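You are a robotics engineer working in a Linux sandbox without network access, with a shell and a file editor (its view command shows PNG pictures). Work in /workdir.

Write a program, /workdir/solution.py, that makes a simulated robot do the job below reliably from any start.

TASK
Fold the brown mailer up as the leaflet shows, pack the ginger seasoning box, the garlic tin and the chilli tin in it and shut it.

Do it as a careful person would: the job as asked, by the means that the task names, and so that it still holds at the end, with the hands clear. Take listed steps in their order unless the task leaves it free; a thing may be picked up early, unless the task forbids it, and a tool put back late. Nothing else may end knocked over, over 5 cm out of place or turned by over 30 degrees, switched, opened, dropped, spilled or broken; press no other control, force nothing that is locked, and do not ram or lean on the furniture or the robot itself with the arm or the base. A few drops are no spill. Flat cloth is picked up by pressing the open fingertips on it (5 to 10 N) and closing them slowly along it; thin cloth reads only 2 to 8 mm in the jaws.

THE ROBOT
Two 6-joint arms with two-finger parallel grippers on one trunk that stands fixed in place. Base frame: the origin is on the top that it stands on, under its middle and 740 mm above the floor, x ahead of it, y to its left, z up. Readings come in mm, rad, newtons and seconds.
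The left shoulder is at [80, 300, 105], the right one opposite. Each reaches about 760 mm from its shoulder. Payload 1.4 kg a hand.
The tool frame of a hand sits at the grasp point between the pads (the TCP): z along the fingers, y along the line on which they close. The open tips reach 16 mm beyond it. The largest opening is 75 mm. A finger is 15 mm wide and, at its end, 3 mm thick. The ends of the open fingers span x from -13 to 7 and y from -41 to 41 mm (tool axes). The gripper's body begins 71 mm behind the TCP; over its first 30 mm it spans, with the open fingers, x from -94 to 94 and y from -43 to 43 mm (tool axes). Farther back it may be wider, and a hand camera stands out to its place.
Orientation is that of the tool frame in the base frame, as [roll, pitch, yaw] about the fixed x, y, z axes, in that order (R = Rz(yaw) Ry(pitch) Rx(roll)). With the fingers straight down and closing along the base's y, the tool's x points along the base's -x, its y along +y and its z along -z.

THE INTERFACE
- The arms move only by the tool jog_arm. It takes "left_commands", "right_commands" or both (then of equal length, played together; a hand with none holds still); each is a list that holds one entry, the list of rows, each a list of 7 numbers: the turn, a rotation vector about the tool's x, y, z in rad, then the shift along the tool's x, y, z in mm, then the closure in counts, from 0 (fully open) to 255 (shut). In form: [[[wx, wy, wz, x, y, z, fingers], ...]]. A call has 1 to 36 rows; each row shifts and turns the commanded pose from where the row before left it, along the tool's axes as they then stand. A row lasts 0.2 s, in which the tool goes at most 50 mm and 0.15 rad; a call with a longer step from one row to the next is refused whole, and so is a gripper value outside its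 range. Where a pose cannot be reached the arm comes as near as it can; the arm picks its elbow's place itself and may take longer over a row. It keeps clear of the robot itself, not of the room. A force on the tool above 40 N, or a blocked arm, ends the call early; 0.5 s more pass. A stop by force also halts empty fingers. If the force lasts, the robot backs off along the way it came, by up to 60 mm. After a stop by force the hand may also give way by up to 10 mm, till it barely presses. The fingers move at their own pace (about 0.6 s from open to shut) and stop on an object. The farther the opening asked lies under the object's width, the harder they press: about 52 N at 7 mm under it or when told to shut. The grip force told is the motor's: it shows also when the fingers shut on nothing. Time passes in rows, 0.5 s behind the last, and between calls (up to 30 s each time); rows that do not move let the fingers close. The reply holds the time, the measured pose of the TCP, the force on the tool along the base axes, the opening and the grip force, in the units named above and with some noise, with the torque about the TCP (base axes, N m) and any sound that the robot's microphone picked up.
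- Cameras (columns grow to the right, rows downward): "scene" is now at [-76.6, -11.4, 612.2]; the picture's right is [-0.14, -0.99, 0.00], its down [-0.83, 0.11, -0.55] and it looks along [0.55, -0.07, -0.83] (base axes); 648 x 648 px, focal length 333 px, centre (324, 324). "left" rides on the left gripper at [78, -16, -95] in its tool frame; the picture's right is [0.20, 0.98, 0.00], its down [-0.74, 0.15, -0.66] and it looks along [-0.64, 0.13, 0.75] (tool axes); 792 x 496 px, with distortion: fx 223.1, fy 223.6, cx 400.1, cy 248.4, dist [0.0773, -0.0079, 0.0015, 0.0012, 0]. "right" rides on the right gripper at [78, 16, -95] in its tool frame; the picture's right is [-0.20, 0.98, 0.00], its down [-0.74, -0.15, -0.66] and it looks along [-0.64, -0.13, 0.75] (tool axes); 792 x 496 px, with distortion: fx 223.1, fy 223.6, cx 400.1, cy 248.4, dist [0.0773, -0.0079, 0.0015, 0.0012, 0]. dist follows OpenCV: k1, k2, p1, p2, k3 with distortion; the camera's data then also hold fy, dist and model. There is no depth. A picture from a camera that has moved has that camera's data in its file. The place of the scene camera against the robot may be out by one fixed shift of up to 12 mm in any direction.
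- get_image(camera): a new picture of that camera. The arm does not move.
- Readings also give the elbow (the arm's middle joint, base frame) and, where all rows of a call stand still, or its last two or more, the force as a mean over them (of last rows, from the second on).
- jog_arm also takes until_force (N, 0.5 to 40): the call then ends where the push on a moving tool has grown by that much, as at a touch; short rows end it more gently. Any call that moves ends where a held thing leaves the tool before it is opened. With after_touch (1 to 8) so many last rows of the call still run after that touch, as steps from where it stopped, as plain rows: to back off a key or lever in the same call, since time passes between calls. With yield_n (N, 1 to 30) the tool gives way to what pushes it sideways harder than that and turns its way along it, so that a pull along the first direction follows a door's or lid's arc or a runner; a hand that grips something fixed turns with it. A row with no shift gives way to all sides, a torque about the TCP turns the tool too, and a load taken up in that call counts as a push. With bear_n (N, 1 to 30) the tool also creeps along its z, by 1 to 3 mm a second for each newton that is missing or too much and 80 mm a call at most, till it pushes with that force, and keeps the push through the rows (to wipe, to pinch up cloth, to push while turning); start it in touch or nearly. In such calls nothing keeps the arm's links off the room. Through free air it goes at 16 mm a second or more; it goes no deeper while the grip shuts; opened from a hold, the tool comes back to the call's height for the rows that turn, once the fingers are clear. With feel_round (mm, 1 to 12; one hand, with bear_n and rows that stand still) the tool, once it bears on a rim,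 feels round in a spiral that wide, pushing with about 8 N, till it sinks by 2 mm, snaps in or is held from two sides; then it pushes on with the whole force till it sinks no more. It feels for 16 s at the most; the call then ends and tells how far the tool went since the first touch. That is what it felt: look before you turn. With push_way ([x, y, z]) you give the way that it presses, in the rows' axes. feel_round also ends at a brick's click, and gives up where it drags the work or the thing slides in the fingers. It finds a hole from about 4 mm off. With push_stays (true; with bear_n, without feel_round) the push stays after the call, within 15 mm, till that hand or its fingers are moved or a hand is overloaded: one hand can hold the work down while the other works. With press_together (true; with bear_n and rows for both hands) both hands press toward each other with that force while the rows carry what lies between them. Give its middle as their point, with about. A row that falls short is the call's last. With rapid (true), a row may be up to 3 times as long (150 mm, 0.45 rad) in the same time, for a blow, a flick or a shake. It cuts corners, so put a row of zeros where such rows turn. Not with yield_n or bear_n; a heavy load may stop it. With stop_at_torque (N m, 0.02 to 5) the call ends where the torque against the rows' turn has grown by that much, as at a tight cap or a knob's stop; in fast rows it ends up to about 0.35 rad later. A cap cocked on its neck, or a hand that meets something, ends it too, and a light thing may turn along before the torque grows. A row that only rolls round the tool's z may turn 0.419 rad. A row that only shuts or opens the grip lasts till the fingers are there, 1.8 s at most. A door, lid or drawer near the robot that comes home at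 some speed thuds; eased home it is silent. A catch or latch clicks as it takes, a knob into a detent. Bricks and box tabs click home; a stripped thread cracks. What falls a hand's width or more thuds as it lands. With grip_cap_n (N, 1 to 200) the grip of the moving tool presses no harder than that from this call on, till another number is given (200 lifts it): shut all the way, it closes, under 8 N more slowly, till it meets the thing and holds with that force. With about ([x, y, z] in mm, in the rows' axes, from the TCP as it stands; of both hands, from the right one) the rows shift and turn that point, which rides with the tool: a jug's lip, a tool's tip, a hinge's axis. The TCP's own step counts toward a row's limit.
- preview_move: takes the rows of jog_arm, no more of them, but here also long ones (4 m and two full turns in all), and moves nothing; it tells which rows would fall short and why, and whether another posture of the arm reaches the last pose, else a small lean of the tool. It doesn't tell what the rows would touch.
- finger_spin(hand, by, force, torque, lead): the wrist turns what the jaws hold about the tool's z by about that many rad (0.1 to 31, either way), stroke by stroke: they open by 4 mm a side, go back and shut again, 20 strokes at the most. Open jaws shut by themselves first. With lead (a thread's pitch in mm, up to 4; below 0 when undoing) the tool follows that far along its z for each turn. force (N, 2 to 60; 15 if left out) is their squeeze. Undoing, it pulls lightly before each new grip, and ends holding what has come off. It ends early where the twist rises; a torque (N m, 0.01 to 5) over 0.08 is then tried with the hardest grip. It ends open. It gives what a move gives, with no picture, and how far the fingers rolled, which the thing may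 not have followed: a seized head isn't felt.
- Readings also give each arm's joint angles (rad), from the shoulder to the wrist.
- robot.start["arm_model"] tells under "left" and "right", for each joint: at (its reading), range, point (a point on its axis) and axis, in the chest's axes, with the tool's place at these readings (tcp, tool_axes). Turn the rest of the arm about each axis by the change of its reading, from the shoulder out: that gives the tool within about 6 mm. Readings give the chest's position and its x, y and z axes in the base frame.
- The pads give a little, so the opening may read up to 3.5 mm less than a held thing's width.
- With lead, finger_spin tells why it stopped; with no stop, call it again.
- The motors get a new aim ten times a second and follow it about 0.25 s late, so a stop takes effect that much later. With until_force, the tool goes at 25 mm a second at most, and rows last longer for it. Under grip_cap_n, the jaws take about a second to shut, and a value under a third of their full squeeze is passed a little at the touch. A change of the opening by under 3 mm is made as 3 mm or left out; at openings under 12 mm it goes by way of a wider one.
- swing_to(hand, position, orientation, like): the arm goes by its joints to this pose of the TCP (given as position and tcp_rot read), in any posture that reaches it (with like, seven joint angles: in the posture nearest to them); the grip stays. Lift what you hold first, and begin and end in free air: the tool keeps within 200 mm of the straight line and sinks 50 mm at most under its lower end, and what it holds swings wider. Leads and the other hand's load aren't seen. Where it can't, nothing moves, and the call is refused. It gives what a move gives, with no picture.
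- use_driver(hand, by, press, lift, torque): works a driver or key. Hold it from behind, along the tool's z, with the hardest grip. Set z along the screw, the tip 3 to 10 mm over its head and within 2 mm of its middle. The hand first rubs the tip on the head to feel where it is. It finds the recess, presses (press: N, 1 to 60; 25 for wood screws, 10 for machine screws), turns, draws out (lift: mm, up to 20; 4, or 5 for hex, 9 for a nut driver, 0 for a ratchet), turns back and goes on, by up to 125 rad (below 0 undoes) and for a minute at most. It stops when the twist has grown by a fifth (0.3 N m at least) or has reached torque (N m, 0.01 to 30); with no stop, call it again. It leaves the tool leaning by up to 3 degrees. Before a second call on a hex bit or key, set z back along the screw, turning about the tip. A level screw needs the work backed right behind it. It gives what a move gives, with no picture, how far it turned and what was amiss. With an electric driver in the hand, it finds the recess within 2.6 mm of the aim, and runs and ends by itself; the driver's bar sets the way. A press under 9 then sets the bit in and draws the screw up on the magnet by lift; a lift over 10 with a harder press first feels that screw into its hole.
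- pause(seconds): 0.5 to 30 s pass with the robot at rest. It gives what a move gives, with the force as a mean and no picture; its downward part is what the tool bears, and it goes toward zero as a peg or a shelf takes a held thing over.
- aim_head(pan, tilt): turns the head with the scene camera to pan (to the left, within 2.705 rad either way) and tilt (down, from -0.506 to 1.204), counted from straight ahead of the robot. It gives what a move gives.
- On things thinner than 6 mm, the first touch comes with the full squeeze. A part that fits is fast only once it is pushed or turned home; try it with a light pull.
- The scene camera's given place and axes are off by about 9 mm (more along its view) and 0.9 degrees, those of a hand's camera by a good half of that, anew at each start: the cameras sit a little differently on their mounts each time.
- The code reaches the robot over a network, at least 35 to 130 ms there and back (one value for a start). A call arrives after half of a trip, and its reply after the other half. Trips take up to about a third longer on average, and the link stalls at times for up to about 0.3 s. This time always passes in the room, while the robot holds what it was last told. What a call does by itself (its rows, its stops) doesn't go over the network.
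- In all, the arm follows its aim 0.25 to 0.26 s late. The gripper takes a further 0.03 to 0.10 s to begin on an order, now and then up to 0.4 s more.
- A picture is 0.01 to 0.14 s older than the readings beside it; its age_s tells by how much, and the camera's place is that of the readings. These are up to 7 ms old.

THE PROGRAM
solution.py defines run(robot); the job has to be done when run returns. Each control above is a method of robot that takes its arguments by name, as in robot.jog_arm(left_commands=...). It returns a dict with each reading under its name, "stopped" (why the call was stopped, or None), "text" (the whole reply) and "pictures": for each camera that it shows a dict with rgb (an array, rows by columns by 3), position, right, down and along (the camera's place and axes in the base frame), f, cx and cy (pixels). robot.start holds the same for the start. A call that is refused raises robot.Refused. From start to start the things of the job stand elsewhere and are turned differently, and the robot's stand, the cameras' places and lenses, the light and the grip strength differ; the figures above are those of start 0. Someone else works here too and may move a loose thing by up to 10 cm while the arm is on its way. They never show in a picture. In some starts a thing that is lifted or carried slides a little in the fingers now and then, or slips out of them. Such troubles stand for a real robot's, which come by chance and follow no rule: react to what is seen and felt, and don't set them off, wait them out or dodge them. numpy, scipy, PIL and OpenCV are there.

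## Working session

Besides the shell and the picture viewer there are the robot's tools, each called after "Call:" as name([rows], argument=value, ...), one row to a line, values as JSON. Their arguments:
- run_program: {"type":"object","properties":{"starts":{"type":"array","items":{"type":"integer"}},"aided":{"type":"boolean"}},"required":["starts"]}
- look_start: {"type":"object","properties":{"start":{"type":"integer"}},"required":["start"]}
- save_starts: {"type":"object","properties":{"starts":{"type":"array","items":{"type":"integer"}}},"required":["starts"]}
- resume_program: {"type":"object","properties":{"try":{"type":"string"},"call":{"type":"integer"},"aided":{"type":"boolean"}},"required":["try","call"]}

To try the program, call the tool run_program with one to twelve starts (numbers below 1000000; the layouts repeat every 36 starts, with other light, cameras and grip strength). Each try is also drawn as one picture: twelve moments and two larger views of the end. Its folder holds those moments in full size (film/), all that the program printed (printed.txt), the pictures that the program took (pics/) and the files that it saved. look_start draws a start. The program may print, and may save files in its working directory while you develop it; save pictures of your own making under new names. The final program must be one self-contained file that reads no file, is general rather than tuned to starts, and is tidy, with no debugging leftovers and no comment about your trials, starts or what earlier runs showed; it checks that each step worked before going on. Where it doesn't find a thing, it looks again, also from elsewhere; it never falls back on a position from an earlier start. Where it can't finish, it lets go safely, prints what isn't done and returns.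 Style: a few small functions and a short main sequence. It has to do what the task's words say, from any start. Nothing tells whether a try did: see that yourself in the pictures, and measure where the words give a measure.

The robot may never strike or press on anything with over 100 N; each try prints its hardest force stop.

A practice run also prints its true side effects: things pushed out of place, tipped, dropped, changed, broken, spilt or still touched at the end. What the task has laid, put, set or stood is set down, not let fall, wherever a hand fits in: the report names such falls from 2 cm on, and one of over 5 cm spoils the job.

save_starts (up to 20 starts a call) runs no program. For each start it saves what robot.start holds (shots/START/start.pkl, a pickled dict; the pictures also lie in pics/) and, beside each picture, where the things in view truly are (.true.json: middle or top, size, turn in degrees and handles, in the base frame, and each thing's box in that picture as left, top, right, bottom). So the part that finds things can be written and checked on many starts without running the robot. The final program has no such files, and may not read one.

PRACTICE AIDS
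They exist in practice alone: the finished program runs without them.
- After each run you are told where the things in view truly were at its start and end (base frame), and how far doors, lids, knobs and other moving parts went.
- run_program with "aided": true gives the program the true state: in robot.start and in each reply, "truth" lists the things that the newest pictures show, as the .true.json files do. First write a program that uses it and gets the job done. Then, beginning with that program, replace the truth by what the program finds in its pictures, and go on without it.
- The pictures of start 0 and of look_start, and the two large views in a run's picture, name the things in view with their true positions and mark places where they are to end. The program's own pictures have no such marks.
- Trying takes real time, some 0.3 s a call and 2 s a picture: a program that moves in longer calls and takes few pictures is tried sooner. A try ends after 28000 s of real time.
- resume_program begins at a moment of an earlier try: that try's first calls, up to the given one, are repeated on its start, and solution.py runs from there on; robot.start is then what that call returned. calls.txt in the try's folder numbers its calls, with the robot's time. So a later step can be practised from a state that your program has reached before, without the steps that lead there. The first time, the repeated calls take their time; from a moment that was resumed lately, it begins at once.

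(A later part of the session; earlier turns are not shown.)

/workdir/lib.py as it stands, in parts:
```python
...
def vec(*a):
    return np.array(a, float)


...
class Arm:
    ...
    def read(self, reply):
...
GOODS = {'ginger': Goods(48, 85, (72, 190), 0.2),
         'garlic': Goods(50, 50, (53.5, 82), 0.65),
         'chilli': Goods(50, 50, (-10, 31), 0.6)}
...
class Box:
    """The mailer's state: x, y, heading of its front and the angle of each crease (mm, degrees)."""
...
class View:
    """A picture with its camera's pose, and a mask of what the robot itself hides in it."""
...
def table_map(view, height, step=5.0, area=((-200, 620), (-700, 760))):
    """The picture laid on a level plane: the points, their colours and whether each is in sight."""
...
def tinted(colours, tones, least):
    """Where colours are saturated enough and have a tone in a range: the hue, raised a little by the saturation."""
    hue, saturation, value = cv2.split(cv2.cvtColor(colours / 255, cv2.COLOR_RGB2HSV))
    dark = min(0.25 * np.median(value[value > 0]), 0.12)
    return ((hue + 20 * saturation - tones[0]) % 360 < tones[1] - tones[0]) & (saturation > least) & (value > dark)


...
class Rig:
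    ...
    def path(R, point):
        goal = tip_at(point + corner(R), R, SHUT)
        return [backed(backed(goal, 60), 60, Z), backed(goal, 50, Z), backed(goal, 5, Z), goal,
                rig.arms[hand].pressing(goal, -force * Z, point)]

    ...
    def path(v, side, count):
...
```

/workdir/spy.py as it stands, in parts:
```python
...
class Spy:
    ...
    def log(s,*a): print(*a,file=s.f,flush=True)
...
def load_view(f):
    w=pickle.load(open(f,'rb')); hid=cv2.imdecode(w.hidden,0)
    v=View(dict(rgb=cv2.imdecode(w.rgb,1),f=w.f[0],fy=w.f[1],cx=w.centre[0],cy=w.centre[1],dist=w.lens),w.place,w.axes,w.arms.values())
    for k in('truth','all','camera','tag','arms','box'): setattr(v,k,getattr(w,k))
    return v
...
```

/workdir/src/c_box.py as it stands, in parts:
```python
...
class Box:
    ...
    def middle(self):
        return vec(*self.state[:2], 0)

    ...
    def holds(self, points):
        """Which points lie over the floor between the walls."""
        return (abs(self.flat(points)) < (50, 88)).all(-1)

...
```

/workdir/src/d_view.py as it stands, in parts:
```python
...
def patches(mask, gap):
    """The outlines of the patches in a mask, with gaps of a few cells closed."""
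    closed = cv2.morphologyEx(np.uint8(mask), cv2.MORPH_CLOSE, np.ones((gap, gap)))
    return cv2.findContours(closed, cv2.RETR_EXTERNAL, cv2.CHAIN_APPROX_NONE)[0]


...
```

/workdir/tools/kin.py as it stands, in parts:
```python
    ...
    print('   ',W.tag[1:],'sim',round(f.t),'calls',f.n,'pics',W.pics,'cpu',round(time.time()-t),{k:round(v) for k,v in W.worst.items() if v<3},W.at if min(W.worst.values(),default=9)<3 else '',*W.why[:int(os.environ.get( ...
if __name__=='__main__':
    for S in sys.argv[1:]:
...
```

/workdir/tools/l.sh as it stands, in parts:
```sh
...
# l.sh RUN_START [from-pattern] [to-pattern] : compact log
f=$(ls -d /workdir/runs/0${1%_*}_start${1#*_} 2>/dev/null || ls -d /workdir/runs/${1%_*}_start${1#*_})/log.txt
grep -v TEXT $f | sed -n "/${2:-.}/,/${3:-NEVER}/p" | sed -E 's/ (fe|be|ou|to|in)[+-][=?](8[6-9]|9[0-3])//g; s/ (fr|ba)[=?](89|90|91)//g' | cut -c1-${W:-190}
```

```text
truly, at the start (base frame, mm): brown mailer middle [277.0, -175.0, 2.0], turned 112.0 degrees; ginger seasoning box middle [278.0, 132.0, 17.0], turned 84.0 degrees; brown mailer inside top [274.0, -177.0, 3.0], turned 112.0 degrees; garlic tin middle [188.0, 142.0, 17.0], turned 84.0 degrees; chilli tin middle [99.0, 152.0, 17.0], turned 84.0 degrees; brown mailer left front ear middle [403.0, -253.0, 2.0], turned to -0.0 degrees (shut 90.0, open 0.0); brown mailer left wall top middle [340.0, -328.0, 2.0], turned to 0.0 degrees (shut 90.0, open 0.0); brown mailer left outer wall middle [327.0, -295.0, 2.0], turned to -0.0 degrees (shut 90.0, open 0.0); brown mailer left inner wall middle [353.0, -359.0, 2.0], turned to 0.0 degrees (shut 90.0, open 0.0); brown mailer left back ear middle [243.0, -319.0, 2.0], turned to 0.0 degrees (shut 90.0, open 0.0); brown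 mailer front wall middle [359.0, -142.0, 2.0], turned to 0.0 degrees (shut 90.0, open 0.0); brown mailer back wall middle [196.0, -209.0, 2.0], turned to -0.0 degrees (shut 90.0, open 0.0); brown mailer left lid wing middle [158.0, -344.0, 2.0], turned to 0.0 degrees (shut 90.0, open 0.0); white prep board middle [188.0, 142.0, 4.0], turned 84.0 degrees; brown mailer right front ear middle [312.0, -31.0, 2.0], turned to -0.0 degrees (shut 90.0, open 0.0); brown mailer lid middle [116.0, -242.0, 2.0], turned to -0.0 degrees (shut 90.0, open 0.0)
truly, at the end (base frame, mm): brown mailer middle [265.0, -42.0, 2.0], turned -90.0 degrees; brown mailer right wall top middle [265.0, -137.0, 65.0], turned to 89.2 degrees (shut 90.0, open 0.0); brown mailer right outer wall middle [265.0, -141.0, 33.0], turned to 89.6 degrees (shut 90.0, open 0.0); brown mailer right lid wing middle [265.0, -128.0, 40.0], turned to 92.4 degrees (shut 90.0, open 0.0); brown mailer right inner wall middle [265.0, -134.0, 34.0], turned to 90.1 degrees (shut 90.0, open 0.0); brown mailer lid middle [265.0, -42.0, 63.0], turned to 90.4 degrees (shut 90.0, open 0.0); brown mailer tuck flap middle [211.0, -42.0, 33.0], turned to 89.2 degrees (shut 90.0, open 0.0); brown mailer front wall middle [208.0, -42.0, 33.0], turned to 89.2 degrees (shut 90.0, open 0.0); brown mailer back wall middle [321.0, -42.0, 33.0], turned to 91.1 degrees (shut 90.0, open 0.0); brown mailer left wall top middle [265.0, 53.0, 65.0], turned to 89.1 degrees (shut 90.0, open 0.0); brown mailer left lid wing middle [265.0, 44.0, 40.0], turned to 92.6 degrees (shut 90.0, open 0.0); brown mailer left inner wall middle [265.0, 49.0, 34.0], turned to 90.3 degrees (shut 90.0, open 0.0); brown mailer left outer wall middle [265.0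, 56.0, 33.0], turned to 89.6 degrees (shut 90.0, open 0.0); white prep board middle [197.0, 155.0, 4.0], turned 86.0 degrees
truly, parts that move: brown mailer left front ear turns from 90 (shut) to 0 (open) degrees: -0 at the start, -0 to 152.1 on the way, 89.5 at the end; brown mailer left wall top turns from 90 (shut) to 0 (open) degrees: 0 at the start, -0.1 to 94.6 on the way, 89.1 at the end; brown mailer left outer wall turns from 90 (shut) to 0 (open) degrees: -0 at the start, -0 to 90.7 on the way, 89.6 at the end; brown mailer left inner wall turns from 90 (shut) to 0 (open) degrees: 0 at the start, 0 to 111 on the way, 90.3 at the end; brown mailer left back ear turns from 90 (shut) to 0 (open) degrees: 0 at the start, -27.9 to 144.5 on the way, 89.5 at the end; brown mailer front wall turns from 90 (shut) to 0 (open) degrees: 0 at the start, 0 to 107.2 on the way, 89.2 at the end; brown mailer back wall turns from 90 (shut) to 0 (open) degrees: -0 at the start, -0.1 to 148.3 on the way, 91.1 at the end; brown mailer left lid wing turns from 90 (shut) to 0 (open) degrees: 0 at the start, -18.9 to 157.8 on the way, 92.6 at the end
The mailer is folded, packed and shut.

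start 199: the program ran to its end; ended at 887 s after 556 calls; force stops 1, the hardest at 40 N; side effects: none; picture: runs/059_start199/film.png
truly, at the start (base frame, mm): brown mailer middle [203.0, 148.0, 2.0], turned 99.0 degrees; ginger seasoning box middle [249.0, 517.0, 17.0], turned 73.0 degrees; brown mailer inside top [199.0, 147.0, 3.0], turned 99.0 degrees; garlic tin middle [163.0, 543.0, 17.0], turned 73.0 degrees; chilli tin middle [77.0, 570.0, 17.0], turned 73.0 degrees; brown mailer right front ear middle [269.0, 281.0, 2.0], turned to -0.0 degrees (shut 90.0, open 0.0); brown mailer front wall middle [290.0, 162.0, 2.0], turned to 0.0 degrees (shut 90.0, open 0.0); brown mailer right outer wall middle [182.0, 276.0, 2.0], turned to -0.0 degrees (shut 90.0, open 0.0); brown mailer right wall top middle [177.0, 311.0, 2.0], turned to 0.0 degrees (shut 90.0, open 0.0); brown mailer right inner wall middle [171.0, 345.0, 2.0], turned to 0.0 degrees (shut 90.0, open 0.0); brown mailer left front ear middle [308.0, 44.0, 2.0], turned to -0.0 degrees (shut 90.0, open 0.0); brown mailer left inner wall middle [236.0, -48.0, 2.0], turned to 0.0 degrees (shut 90.0, open 0.0); brown mailer right back ear middle [98.0, 252.0, 2.0], turned to 0.0 degrees (shut 90.0, open 0.0); brown mailer back wall middle [116.0, 134.0, 2.0], turned to -0.0 degrees (shut 90.0, open 0.0); brown mailer left outer wall middle [224.0, 20.0, 2.0], turned to -0.0 degrees (shut 90.0, open 0.0); brown mailer left wall top middle [230.0, -15.0, 2.0], turned to 0.0 degrees (shut 90.0, open 0.0)
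truly, at the end (base frame, mm): brown mailer left wall top middle [262.0, 127.0, 65.0], turned to 87.6 degrees (shut 90.0, open 0.0); brown mailer right wall top middle [266.0, -63.0, 65.0], turned to 90.0 degrees (shut 90.0, open 0.0); brown mailer left outer wall middle [262.0, 130.0, 33.0], turned to 89.6 degrees (shut 90.0, open 0.0); brown mailer left inner wall middle [262.0, 123.0, 34.0], turned to 91.8 degrees (shut 90.0, open 0.0); brown mailer left lid wing middle [263.0, 118.0, 39.0], turned to 92.3 degrees (shut 90.0, open 0.0); brown mailer right outer wall middle [266.0, -67.0, 33.0], turned to 89.6 degrees (shut 90.0, open 0.0); brown mailer right inner wall middle [266.0, -60.0, 34.0], turned to 89.4 degrees (shut 90.0, open 0.0); brown mailer right lid wing middle [267.0, -54.0, 39.0], turned to 92.2 degrees (shut 90.0, open 0.0); brown mailer lid middle [264.0, 32.0, 62.0], turned to 91.2 degrees (shut 90.0, open 0.0); white prep board middle [168.0, 545.0, 4.0], turned 73.0 degrees; brown mailer front wall middle [207.0, 31.0, 33.0], turned to 89.2 degrees (shut 90.0, open 0.0); brown mailer tuck flap middle [210.0, 31.0, 32.0], turned to 88.4 degrees (shut 90.0, open 0.0); brown mailer back wall middle [320.0, 33.0, 33.0], turned to 91.2 degrees (shut 90.0, open 0.0); mailer leaflet middle [-183.0, 293.0, 133.0], turned 74.0 degrees
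truly, parts that move: brown mailer right front ear turns from 90 (shut) to 0 (open) degrees: -0 at the start, -0 to 150.7 on the way, 89.5 at the end; brown mailer front wall turns from 90 (shut) to 0 (open) degrees: 0 at the start, 0 to 124 on the way, 89.2 at the end; brown mailer right outer wall turns from 90 (shut) to 0 (open) degrees: -0 at the start, -0 to 90.4 on the way, 89.6 at the end; brown mailer right wall top turns from 90 (shut) to 0 (open) degrees: 0 at the start, -0.1 to 99.1 on the way, 90 at the end; brown mailer right inner wall turns from 90 (shut) to 0 (open) degrees: 0 at the start, -0.1 to 104.5 on the way, 89.4 at the end; brown mailer left front ear turns from 90 (shut) to 0 (open) degrees: -0 at the start, -0 to 151.4 on the way, 89.5 at the end; brown mailer left inner wall turns from 90 (shut) to 0 (open) degrees: 0 at the start, -0.1 to 112.1 on the way, 91.8 at the end; brown mailer right back ear turns from 90 (shut) to 0 (open) degrees: 0 at the start, -12.7 to 147.9 on the way, 89.5 at the end
The mailer is folded, packed and shut.

start 200: the program ran to its end; ended at 851 s after 539 calls; force stops 0; side effects: none; picture: runs/059_start200/film.png
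truly, at the start (base frame, mm): brown mailer middle [246.0, 115.0, 2.0], turned 105.0 degrees; ginger seasoning box middle [297.0, 403.0, 17.0], turned 33.0 degrees; brown mailer inside top [243.0, 114.0, 3.0], turned 105.0 degrees; garlic tin middle [248.0, 478.0, 17.0], turned 33.0 degrees; chilli tin middle [199.0, 553.0, 17.0], turned 33.0 degrees; brown mailer right front ear middle [300.0, 253.0, 2.0], turned to -0.0 degrees (shut 90.0, open 0.0); brown mailer front wall middle [331.0, 137.0, 2.0], turned to 0.0 degrees (shut 90.0, open 0.0); brown mailer right outer wall middle [213.0, 241.0, 2.0], turned to -0.0 degrees (shut 90.0, open 0.0); brown mailer right wall top middle [204.0, 274.0, 2.0], turned to 0.0 degrees (shut 90.0, open 0.0); brown mailer right inner wall middle [196.0, 307.0, 2.0], turned to 0.0 degrees (shut 90.0, open 0.0); white prep board middle [248.0, 478.0, 4.0], turned 33.0 degrees; brown mailer left inner wall middle [297.0, -78.0, 2.0], turned to 0.0 degrees (shut 90.0, open 0.0); brown mailer left wall top middle [288.0, -44.0, 2.0], turned to 0.0 degrees (shut 90.0, open 0.0); brown mailer left front ear middle [361.0, 21.0, 2.0], turned to -0.0 degrees (shut 90.0, open 0.0); brown mailer right back ear middle [132.0, 209.0, 2.0], turned to 0.0 degrees (shut 90.0, open 0.0); brown mailer left outer wall middle [280.0, -11.0, 2.0], turned to -0.0 degrees (shut 90.0, open 0.0)
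truly, at the end (base frame, mm): brown mailer left wall top middle [268.0, 124.0, 65.0], turned to 88.6 degrees (shut 90.0, open 0.0); brown mailer right wall top middle [266.0, -66.0, 65.0], turned to 89.1 degrees (shut 90.0, open 0.0); brown mailer left outer wall middle [268.0, 128.0, 33.0], turned to 89.6 degrees (shut 90.0, open 0.0); brown mailer left inner wall middle [268.0, 121.0, 34.0], turned to 90.8 degrees (shut 90.0, open 0.0); brown mailer left lid wing middle [269.0, 115.0, 39.0], turned to 92.7 degrees (shut 90.0, open 0.0); brown mailer right outer wall middle [266.0, -69.0, 33.0], turned to 89.6 degrees (shut 90.0, open 0.0); brown mailer right inner wall middle [266.0, -62.0, 34.0], turned to 90.3 degrees (shut 90.0, open 0.0); brown mailer right lid wing middle [267.0, -57.0, 39.0], turned to 92.8 degrees (shut 90.0, open 0.0); white prep board middle [248.0, 478.0, 4.0], turned 33.0 degrees; brown mailer lid middle [268.0, 29.0, 62.0], turned to 91.2 degrees (shut 90.0, open 0.0); brown mailer front wall middle [210.0, 30.0, 33.0], turned to 89.2 degrees (shut 90.0, open 0.0); brown mailer tuck flap middle [213.0, 30.0, 32.0], turned to 88.4 degrees (shut 90.0, open 0.0); brown mailer back wall middle [323.0, 29.0, 33.0], turned to 91.2 degrees (shut 90.0, open 0.0)
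truly, parts that move: brown mailer right front ear turns from 90 (shut) to 0 (open) degrees: -0 at the start, -0 to 152.2 on the way, 89.5 at the end; brown mailer front wall turns from 90 (shut) to 0 (open) degrees: 0 at the start, 0 to 121.3 on the way, 89.2 at the end; brown mailer right outer wall turns from 90 (shut) to 0 (open) degrees: -0 at the start, -0 to 90.4 on the way, 89.6 at the end; brown mailer right wall top turns from 90 (shut) to 0 (open) degrees: 0 at the start, -0.2 to 98.9 on the way, 89.1 at the end; brown mailer right inner wall turns from 90 (shut) to 0 (open) degrees: 0 at the start, -0.2 to 109.7 on the way, 90.3 at the end; brown mailer left inner wall turns from 90 (shut) to 0 (open) degrees: 0 at the start, 0 to 110.7 on the way, 90.8 at the end; brown mailer left wall top turns from 90 (shut) to 0 (open) degrees: 0 at the start, -0.1 to 99 on the way, 88.6 at the end; brown mailer left front ear turns from 90 (shut) to 0 (open) degrees: -0 at the start, -0 to 155.2 on the way, 89.5 at the end
The mailer is folded, packed and shut.

start 201: the program ran to its end; ended at 917 s after 561 calls; force stops 1, the hardest at 40 N; side effects: none; picture: runs/059_start201/film.png
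truly, at the start (base frame, mm): brown mailer middle [212.0, 38.0, 2.0], turned 127.0 degrees; ginger seasoning box middle [291.0, 302.0, 17.0], turned 28.0 degrees; brown mailer inside top [209.0, 35.0, 3.0], turned 127.0 degrees; garlic tin middle [249.0, 382.0, 17.0], turned 28.0 degrees; chilli tin middle [207.0, 462.0, 17.0], turned 28.0 degrees; white prep board middle [249.0, 382.0, 4.0], turned 28.0 degrees; brown mailer left inner wall middle [332.0, -122.0, 2.0], turned to 0.0 degrees (shut 90.0, open 0.0); brown mailer right front ear middle [209.0, 186.0, 2.0], turned to -0.0 degrees (shut 90.0, open 0.0); brown mailer left wall top middle [311.0, -94.0, 2.0], turned to 0.0 degrees (shut 90.0, open 0.0); brown mailer front wall middle [282.0, 90.0, 2.0], turned to 0.0 degrees (shut 90.0, open 0.0); brown mailer left outer wall middle [290.0, -66.0, 2.0], turned to -0.0 degrees (shut 90.0, open 0.0); brown mailer left back ear middle [215.0, -110.0, 2.0], turned to 0.0 degrees (shut 90.0, open 0.0); brown mailer left front ear middle [354.0, -6.0, 2.0], turned to -0.0 degrees (shut 90.0, open 0.0); brown mailer left lid wing middle [139.0, -156.0, 2.0], turned to 0.0 degrees (shut 90.0, open 0.0); brown mailer right outer wall middle [134.0, 141.0, 2.0], turned to -0.0 degrees (shut 90.0, open 0.0); brown mailer right wall top middle [113.0, 169.0, 2.0], turned to 0.0 degrees (shut 90.0, open 0.0)
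truly, at the end (base frame, mm): white prep board middle [249.0, 382.0, 4.0], turned 28.0 degrees; brown mailer left wall top middle [263.0, 128.0, 65.0], turned to 89.7 degrees (shut 90.0, open 0.0); brown mailer left outer wall middle [263.0, 131.0, 33.0], turned to 89.6 degrees (shut 90.0, open 0.0); brown mailer right wall top middle [266.0, -62.0, 65.0], turned to 89.3 degrees (shut 90.0, open 0.0); brown mailer left inner wall middle [263.0, 124.0, 34.0], turned to 89.6 degrees (shut 90.0, open 0.0); brown mailer left lid wing middle [264.0, 118.0, 39.0], turned to 93.8 degrees (shut 90.0, open 0.0); brown mailer right outer wall middle [266.0, -66.0, 33.0], turned to 89.6 degrees (shut 90.0, open 0.0); brown mailer right inner wall middle [266.0, -59.0, 34.0], turned to 90.1 degrees (shut 90.0, open 0.0); brown mailer right lid wing middle [267.0, -54.0, 39.0], turned to 91.5 degrees (shut 90.0, open 0.0); brown mailer lid middle [265.0, 33.0, 62.0], turned to 91.2 degrees (shut 90.0, open 0.0); brown mailer front wall middle [208.0, 32.0, 33.0], turned to 89.2 degrees (shut 90.0, open 0.0); brown mailer tuck flap middle [211.0, 32.0, 32.0], turned to 88.4 degrees (shut 90.0, open 0.0); brown mailer back wall middle [321.0, 34.0, 33.0], turned to 91.2 degrees (shut 90.0, open 0.0)
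truly, parts that move: brown mailer left inner wall turns from 90 (shut) to 0 (open) degrees: 0 at the start, -0.1 to 110.2 on the way, 89.6 at the end; brown mailer right front ear turns from 90 (shut) to 0 (open) degrees: -0 at the start, -0 to 151.1 on the way, 89.5 at the end; brown mailer left wall top turns from 90 (shut) to 0 (open) degrees: 0 at the start, -0.2 to 98.8 on the way, 89.7 at the end; brown mailer front wall turns from 90 (shut) to 0 (open) degrees: 0 at the start, 0 to 106.7 on the way, 89.2 at the end; brown mailer left outer wall turns from 90 (shut) to 0 (open) degrees: -0 at the start, -0 to 90.5 on the way, 89.6 at the end; brown mailer left back ear turns from 90 (shut) to 0 (open) degrees: 0 at the start, -32.6 to 153.7 on the way, 89.5 at the end; brown mailer left front ear turns from 90 (shut) to 0 (open) degrees: -0 at the start, -0 to 159.5 on the way, 89.5 at the end; brown mailer left lid wing turns from 90 (shut) to 0 (open) degrees: 0 at the start, -17.3 to 160.8 on the way, 93.8 at the end
The mailer is folded, packed and shut.
```

```bash
cd /workdir; cat tools/ends.py; python3 tools/ends.py 059
```

```text
"""ends.py RUN : contents before the lid is shut and the end, for every start of a run"""
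import sys,glob,json,cv2,numpy as np,os
tiles=[]
for d in sorted(glob.glob(f'/workdir/runs/{sys.argv[1]}_start*')):
    fs=sorted(glob.glob(d+'/pics/*_scene.png'),key=lambda f:int(os.path.basename(f).split('_')[0]))
    def crop(f,y=20):
        j=json.load(open(f[:-4]+'.json')) if os.path.exists(f[:-4]+'.json') else None
        im=cv2.imread(f); return im[200:420,214:434]
    def colour(f):
        h=cv2.cvtColor(crop(f),cv2.COLOR_BGR2HSV)[60:180,50:170]
        m=lambda a,b,s:int(((h[...,0]>=a)&(h[...,0]<=b)&(h[...,1]>s)&(h[...,2]>40)).sum())
        return min(m(0,7,150)+m(175,180,150),m(20,34,170),m(40,95,70))
    best=max(fs[-22:],key=colour)
    end=sorted(glob.glob(d+'/film/*.png'))[-1]
    t=np.vstack([crop(best),cv2.resize(cv2.imread(end)[150:480,159:489],(220,220),interpolation=cv2.INTER_AREA)])
    cv2.putText(t,d[-3:],(3,16),0,.6,(0,0,255),2); tiles.append(t)
while len(tiles)%6: tiles.append(tiles[0]*0)
cv2.imwrite('/workdir/out/a.png',np.vstack([np.hstack(tiles[i:i+6]) for i in range(0,len(tiles),6)]))
```

View /workdir/out/a.png

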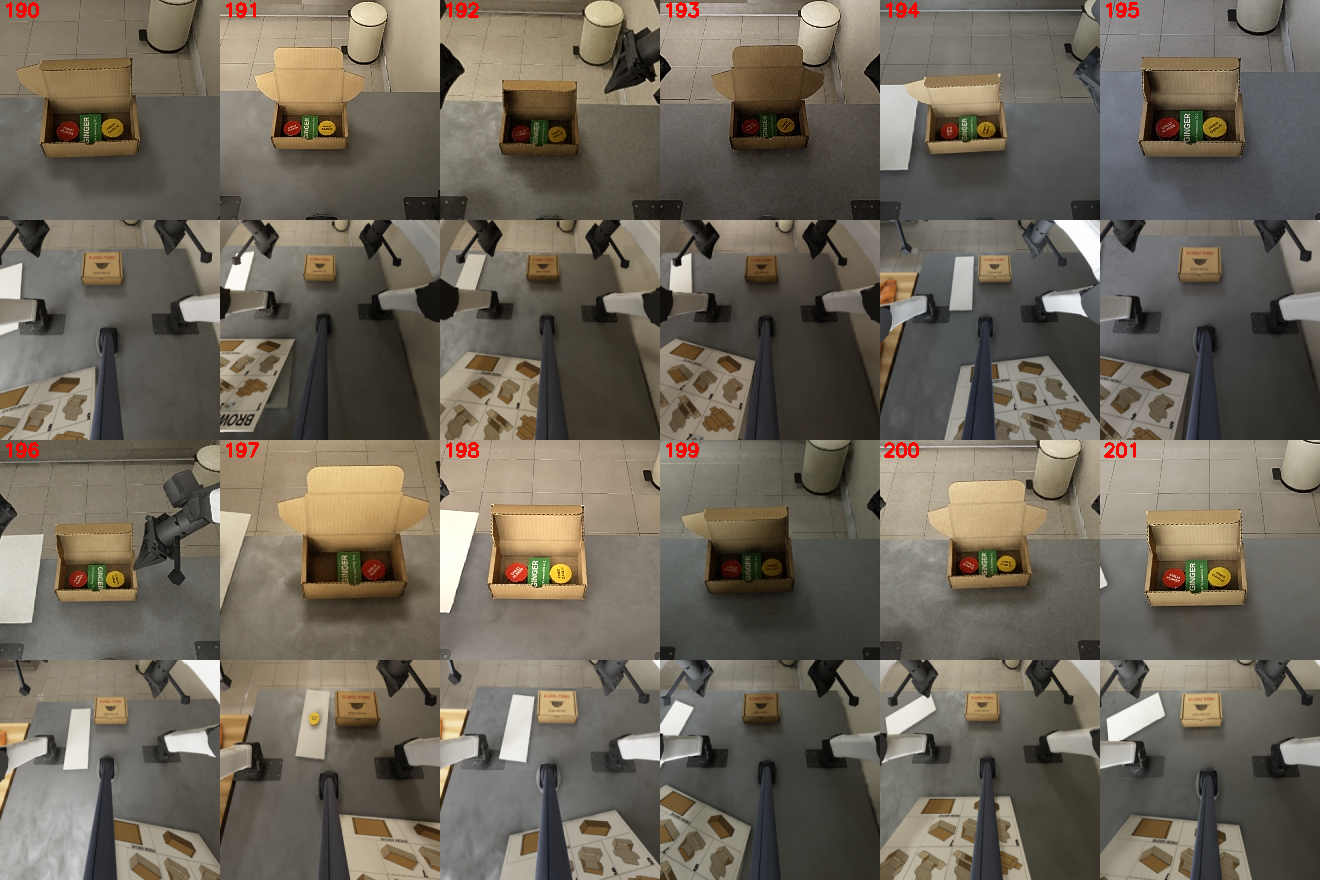

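```bash
cd /workdir; ls runs/059_start197/pics/*.png | xargs -n1 basename | tail -42 | tr '\n' ' '; echo; cat runs/059_start197/pics/$(ls runs/059_start197/pics | grep scene.json | tail -12 | head -1) | head -c 700; echo; grep -n "get_image" runs/059_start197/calls.txt | tail -42 | cut -c1-60 | tr '\n' ';'; grep -n "def view" -A16 src/e_rig.py; grep -n "def holds" -A6 src/c_box.py
```

```text
367_left.png 372_scene.png 381_scene.png 406_scene.png 407_right.png 412_scene.png 413_scene.png 417_left.png 421_left.png 427_left.png 431_scene.png 446_scene.png 447_scene.png 448_scene.png 449_scene.png 453_left.png 458_left.png 465_left.png 469_scene.png 482_scene.png 483_scene.png 484_scene.png 493_scene.png 505_scene.png 506_right.png 516_scene.png 517_right.png 522_scene.png 531_scene.png 541_scene.png 542_left.png 545_scene.png 550_scene.png 556_scene.png 567_scene.png 568_left.png 588_scene.png 589_left.png 590_right.png 596_scene.png 597_scene.png 611_scene.png 
{"position": [-78.1, -0.2, 609.8], "right": [-0.0013, -1.0, 0.0], "down": [-0.8485, 0.0011, -0.5292], "along": [0.5292, -0.0007, -0.8485], "f": 334.8, "cx": 324.0, "cy": 324.0, "age_s": 0.029}
333:333 540.2 s get_image;338:338 547.0 s get_image;347:347 559.8 s get_image;371:371 617.2 s get_image;372:372 617.4 s get_image;377:377 624.9 s get_image;378:378 625.2 s get_image;382:382 627.8 s get_image;386:386 631.9 s get_image;392:392 635.9 s get_image;396:396 642.1 s get_image;411:411 662.5 s get_image;412:412 662.9 s get_image;413:413 663.0 s get_image;414:414 663.1 s get_image;418:418 665.6 s get_image;423:423 668.3 s get_image;430:430 672.5 s get_image;434:434 678.6 s get_image;447:447 701.0 s get_image;448:448 701.4 s get_image;449:449 701.5 s get_image;458:458 713.4 s get_image;470:470 744.4 s get_image;471:471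 744.6 s get_image;481:481 766.1 s get_image;482:482 766.2 s get_image;487:487 773.9 s get_image;496:496 785.6 s get_image;506:506 805.8 s get_image;507:507 806.0 s get_image;510:510 812.0 s get_image;515:515 817.8 s get_image;521:521 826.3 s get_image;532:532 846.7 s get_image;533:533 846.8 s get_image;552:552 891.5 s get_image;553:553 891.7 s get_image;554:554 891.8 s get_image;560:560 903.6 s get_image;561:561 904.6 s get_image;575:575 925.5 s get_image;180:    def view(self, camera):
181-        picture = self.robot.get_image(camera=camera)['pictures'][camera]
182-        if camera in HANDS:
183-            return View(picture, *self.arms[camera].camera(), self.arms.values())
184-        shift, twist = self.scene_error
185-        axes = np.array([picture[k] for k in ('right', 'down', 'along')])
186-        return View(picture, picture['position'] + shift, twist @ axes, self.arms.values())
187-
188-    def aim_head(self, point):
189-        self.take(self.robot.aim_head(pan=float(np.arctan2(point[1], point[0] + 100)), tilt=float(
190-            np.clip(np.arctan2(610, np.hypot(point[0] + 80, point[1])), 0, 1.2))))
191-
192-    def park(self, *hands):
193-        self.swing({hand: (vec(300, 300 * SIDE[hand], 300), lean(X, 45, -X), OPEN) for hand in hands}, 150)
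194-
195-
196-# ---------------------------------------------------------------- calibrating
132:    def holds(self, points):
133-        """Which points lie over the floor between the walls."""
134-        return (abs(self.flat(points)) < (50, 88)).all(-1)
135-
136-    def cloud(self):
137-        """Points all over the card."""
138-        cells = np.argwhere(LABELS[::16, ::16] >= 0) * 16
```

```bash
cd /workdir; cat > /tmp/t4.py <<'E'
import sys,os,glob,re,json; sys.path.insert(0,'/workdir'); os.chdir('/tmp/x')
import lib; from lib import *
def load(f):
    j=json.load(open(f[:-4]+'.json')); j['rgb']=cv2.imread(f)[...,::-1].copy()
    return View(j,np.array(j['position']),np.array([j[k] for k in('right','down','along')]))
tiles=[]
for n in (447,448,449,482,483,484):
    v=load(f'/workdir/runs/059_start197/pics/{n}_scene.png')
    box=Box(278,-70,180) if 0 else None
    pts,col,seen=table_map(v,18,2.0,((150,400),(-190,60)))
    g=GOODS['garlic']; m=tinted(col,g.tones+vec(-1.5,0),g.saturation)
    im=np.uint8(col)[::-1,::-1]; im2=im.copy(); im2[m[::-1,::-1]]=(255,0,255)
    tiles.append(cv2.resize(np.vstack([im,im2]),None,fx=2,fy=2,interpolation=0))
    if n==448:
        h,s,val=cv2.split(cv2.cvtColor(col/255,cv2.COLOR_RGB2HSV))
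        print('n',m.sum(),'hue',np.percentile(h[m],(5,50,95)).round(1),'sat',np.percentile(s[m],(5,50,95)).round(2),'val',np.percentile(val[m],(5,50,95)).round(2),'median val',np.median(val))
cv2.imwrite('/workdir/out/a.png',np.hstack(tiles)[...,::-1])
E
python3 /tmp/t4.py
```

```text
n 236 hue [36.7 48.  66.9] sat [0.66 0.74 0.88] val [0.13 0.18 0.26] median val 0.3882353
```

View /workdir/out/a.png

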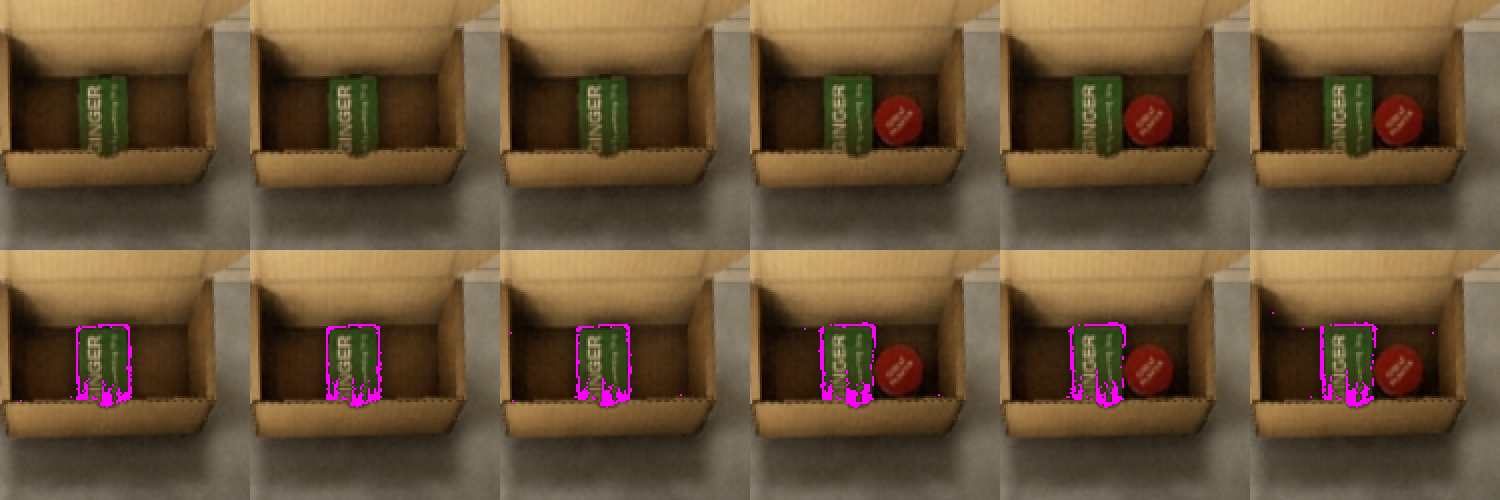

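```bash
cd /workdir; grep -n "^def fold_back(" -A42 src/f_skills.py; grep -n "def choose" -A14 src/e_rig.py; grep -n "brought" src/*.py spy.py tools/kin.py; cat tools/seq.py | head -20; sed -n 1,3p runs/059_start191/calls.txt; grep -n "get_image" runs/059_start191/calls.txt | sed -n 40,110p | cut -d: -f2 | cut -d' ' -f1,2 | tr '\n' ';'
```

```text
159:def fold_back(rig, box):
160-    """The left hand forks the overhanging lid and lifts it; then it grips it and bears the back wall down."""
161-    arm, inward = rig.arms['left'], box.way(0, 1, 0)
162-
163-    def fork(back, lid, opening, clear=0, v=-86, push=0, press=0):
164-        state = box.bent({'back': back, 'lid': lid})
165-        up, along = state.way(0, 0, 1, 'lid'), state.way(1, 0, 0, 'lid')
166-        point = state.at(-146, v, -clear, 'lid')
167-        R = frame(inward + along * np.interp(back, (0, 100), (0, 0.5))
168-                  + up * np.interp(back, (0, 105, 160), (-0.36, 0, 0.45)), along)
169-        return arm.pressing(tip_at(point, R, opening, -np.sign(R[:, 1] @ up)), push * up - press * Z, point)
170-
171-    holder = hold(rig, box, 'right')
172-    start = box['back']
173-    rig.swing({'left': backed(fork(start, 0, 70, 14, -152), 60, Z)})
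174-    rig.reach('left', [fork(start, 0, 70, 14, -152)], 3, 20)
175-    rig.move({'left': [fork(start, 0, 70, 14)]}, 20)
176-    rig.move({'left': [fork(a, 5, np.interp(a, (0, 100), (70, 20)), push=a / 45)
177-                       for a in np.linspace(start, 105, 9)]}, 22)
178-    rig.move({'left': [fork(112, -12, SHUT, push=3)]}, 5, hold=4, grip_cap_n=25)
179-    rig.move({'left': [fork(124, -22, SHUT, push=4)]}, 10)
180-    rig.move({'left': [fork(124, -22, SHUT, push=2.5, press=4)]}, 10)
181-    let_go(rig, 'right', holder)
182-    stand_by(rig, box, 'right')
183-    rig.move({'left': [fork(134, -20, SHUT, push=1, press=6), fork(142, -20, SHUT, push=1, press=12)]}, 8)
184-    for press in range(15, 38, 3):
185-        rig.move({'left': [fork(148, -20, SHUT, push=1, press=press)]}, 3, hold=1)
186-        if tips(arm)[2] < 45 or np.linalg.norm(arm.force) > 32:
187-            break
188-    rig.play({'left': [(arm.aim, SHUT)]}, hold=SET)
189-    rig.leave('left', [fork(back, lid, SHUT) for back, lid in ((140, -20), (125, -12), (105, -5), (94, 0))], 15)
190-    rig.leave('left', [fork(92, 0, 50, 25), fork(92, 0, 50, 25, -190)], grip_cap_n=200)
191-
192-
193-def on_front(rig, hand, box, angle, opening, press=0):
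194-    """The goal that has the top of the front wall between the fingers, with the hand leaning off to its side."""
195-    state, out = box.bent({'front': angle}), outward(box, hand)
196-    R = frame(state.way(-1, 0, 0, 'front') - out * np.tan(np.radians(34)), out)
197-    point = state.at(95, -SIDE[hand] * rig.arms[hand].spot, CARD / 2, 'front')
198-    return rig.arms[hand].pressing(tip_at(point, R, opening), -press * Z, point)
199-
200-
201-def tipped(rig, box, hand, degrees):
173:    def choose(self, hand, paths, **demands):
174-        """The first of some paths that the arm can follow."""
175-        for goals in paths:
176-            if self.can(hand, goals, **demands):
177-                return goals
178-        raise Failed(f'the {hand} arm finds no way to reach the place')
179-
180-    def view(self, camera):
181-        picture = self.robot.get_image(camera=camera)['pictures'][camera]
182-        if camera in HANDS:
183-            return View(picture, *self.arms[camera].camera(), self.arms.values())
184-        shift, twist = self.scene_error
185-        axes = np.array([picture[k] for k in ('right', 'down', 'along')])
186-        return View(picture, picture['position'] + shift, twist @ axes, self.arms.values())
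187-
src/e_rig.py:27:        self.brought = None  # the last of the goods that it has felt as far as the box
src/f_skills.py:696:    rig.brought = name
src/g_main.py:134:        if rig.brought != name:
"""seq.py RUN_START t0 t1 : the calls of a self-contained run, with its picture numbers"""
import glob,os,sys
r,s=sys.argv[1].split('_'); d=f'/workdir/runs/{int(r):03d}_start{s}'
pics=sorted((int(os.path.basename(f).split('_')[0]),os.path.basename(f).split('_')[1][0]) for f in glob.glob(d+'/pics/*.png'))
calls=[l.split() for l in open(d+'/calls.txt')]
ims=[c for c in calls if c[3]=='get_image']; tag={c[0]:p for c,p in zip(ims,pics[-len(ims):])}
out=[];last=0
for c in calls:
    t=float(c[1])
    if c[3]=='get_image': out.append((t,f'[{tag[c[0]][1]}{tag[c[0]][0]}@{t:.0f}]'))
    elif c[3]!='preview_move': out.append((t,f'{c[3][0].replace("j","").replace("s","S")}{t-last:.1f}'))
    last=t
print(' '.join(x for t,x in out if float(sys.argv[2])<t<float(sys.argv[3])))
1 0.1 s preview_move
2 0.2 s preview_move
3 2.6 s jog_arm
165 254.4;168 257.0;171 261.4;172 263.1;185 279.9;186 280.1;197 293.7;198 293.9;208 308.6;209 308.7;218 320.0;233 339.0;234 339.2;244 351.8;245 352.0;275 420.2;276 420.4;284 439.1;294 457.6;295 457.8;305 482.2;306 482.4;311 489.5;319 503.8;329 522.1;330 522.3;340 547.2;341 547.4;344 553.3;353 566.5;354 566.6;378 626.1;379 626.2;384 633.4;392 643.4;419 702.8;420 703.0;425 709.8;426 710.1;430 715.3;434 718.0;441 723.2;446 730.5;459 745.9;460 746.2;464 749.9;465 750.1;469 753.7;475 758.0;479 764.2;493 782.1;494 782.6;495 782.7;499 788.0;503 790.1;508 793.3;525 813.6;526 814.2;530 817.8;534 819.9;539 823.2;544 830.6;559 851.7;560 852.0;564 855.6;565 855.9;569 859.1;576 864.4;581 871.6;594 893.0;595 893.5;
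```

```bash
cd /workdir; cat > /tmp/t5.py <<'E'
import sys,os,glob,re,json; sys.path.insert(0,'/workdir'); os.chdir('/tmp/x')
from spy import *
from multiprocessing import Pool
def stats(view,box,name):
    goods, step = GOODS[name], 2.0
    points, colours, seen = table_map(view, 18, step, box.middle[:2, None] + (-120, 120))
    mask = tinted(colours, goods.tones + vec(-1.5, 0), goods.saturation) & seen & box.holds(points)
    old=max([cv2.contourArea(c) for c in patches(mask,5)],default=0)*4/goods.width/goods.length
    solid=cv2.morphologyEx(cv2.morphologyEx(np.uint8(mask),cv2.MORPH_CLOSE,np.ones((5,5))),cv2.MORPH_OPEN,np.ones((7,7)))
    new=max([cv2.contourArea(c) for c in patches(solid,1)],default=0)*4/goods.width/goods.length
    return old,new
def one(d):
    out=[]
    for m in re.finditer(r'#(\d+) FIND find_packed (\w+) (.*)',open(d+'/log.txt').read()):
        v=load_view(f'{d}/v/{int(m[1]):04d}.pkl')
        for name in GOODS:
            t=re.search(name[:2]+r'\((-?\d+),(-?\d+),(-?\d+)\)',m[3])
            if t: out.append((name,bool(v.box.holds(vec(int(t[1]),int(t[2]),0))),*stats(v,v.box,name),d[-12:],m[1]))
    return out
if __name__=='__main__':
    rows=sum(Pool(2).map(one,[d for d in glob.glob('/workdir/runs/05[5-8]_start*') if os.path.exists(d+'/log.txt')]),[])
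    for name in GOODS:
        for inside in (True,False):
            r=[x for x in rows if x[0]==name and x[1]==inside]
            if r: print(name,inside,len(r),'old',np.percentile([x[2] for x in r],(0,5,50,95,100)).round(2),'new',np.percentile([x[3] for x in r],(0,5,50,95,100)).round(2))
    def load(f):
        j=json.load(open(f[:-4]+'.json')); j['rgb']=cv2.imread(f)[...,::-1].copy()
        return View(j,np.array(j['position']),np.array([j[k] for k in('right','down','along')]))
    for n in (447,448,449,482,483,484):
        print(n,np.round(stats(load(f'/workdir/runs/059_start197/pics/{n}_scene.png'),Box(vec(290,-40),180) if 0 else Box(290,-40,180),'garlic'),2))
E
grep -n "class Box" -A10 src/c_box.py | head -14; time python3 /tmp/t5.py
```

```text
91:class Box:
92-    """The mailer's state: x, y, heading of its front and the angle of each crease (mm, degrees)."""
93-
94-    def __init__(self, x, y, front):
95-        self.state = np.r_[x, y, front, np.zeros(len(NAMES) - 1)]
96-        self.locked = set()  # the creases that the rolled side walls hold
97-
98-    def __getitem__(self, name):
99-        return self.state[2 + NAMES.index(name)]
100-
101-    def __setitem__(self, name, angle):
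ginger True 264 old [0.2 0.7 0.9 0.9 1. ] new [0.1 0.5 0.8 0.9 1. ]
ginger False 73 old [0. 0. 0. 0. 0.] new [0. 0. 0. 0. 0.]
garlic True 167 old [0.6 0.7 0.9 1.1 1.2] new [0.4 0.7 0.9 1.  1.1]
garlic False 170 old [0.  0.  0.  0.1 0.2] new [0. 0. 0. 0. 0.]
chilli True 70 old [0.  0.3 0.8 0.9 0.9] new [0.  0.3 0.8 0.9 0.9]
chilli False 267 old [0. 0. 0. 0. 0.] new [0. 0. 0. 0. 0.]
447 [1.6 0.1]
448 [1.6 0.2]
449 [1.6 0.1]
482 [0.3 0.2]
483 [0.3 0.2]
484 [0.3 0.2]
real	0m13.603s
user	0m22.455s
sys	0m1.463s
```

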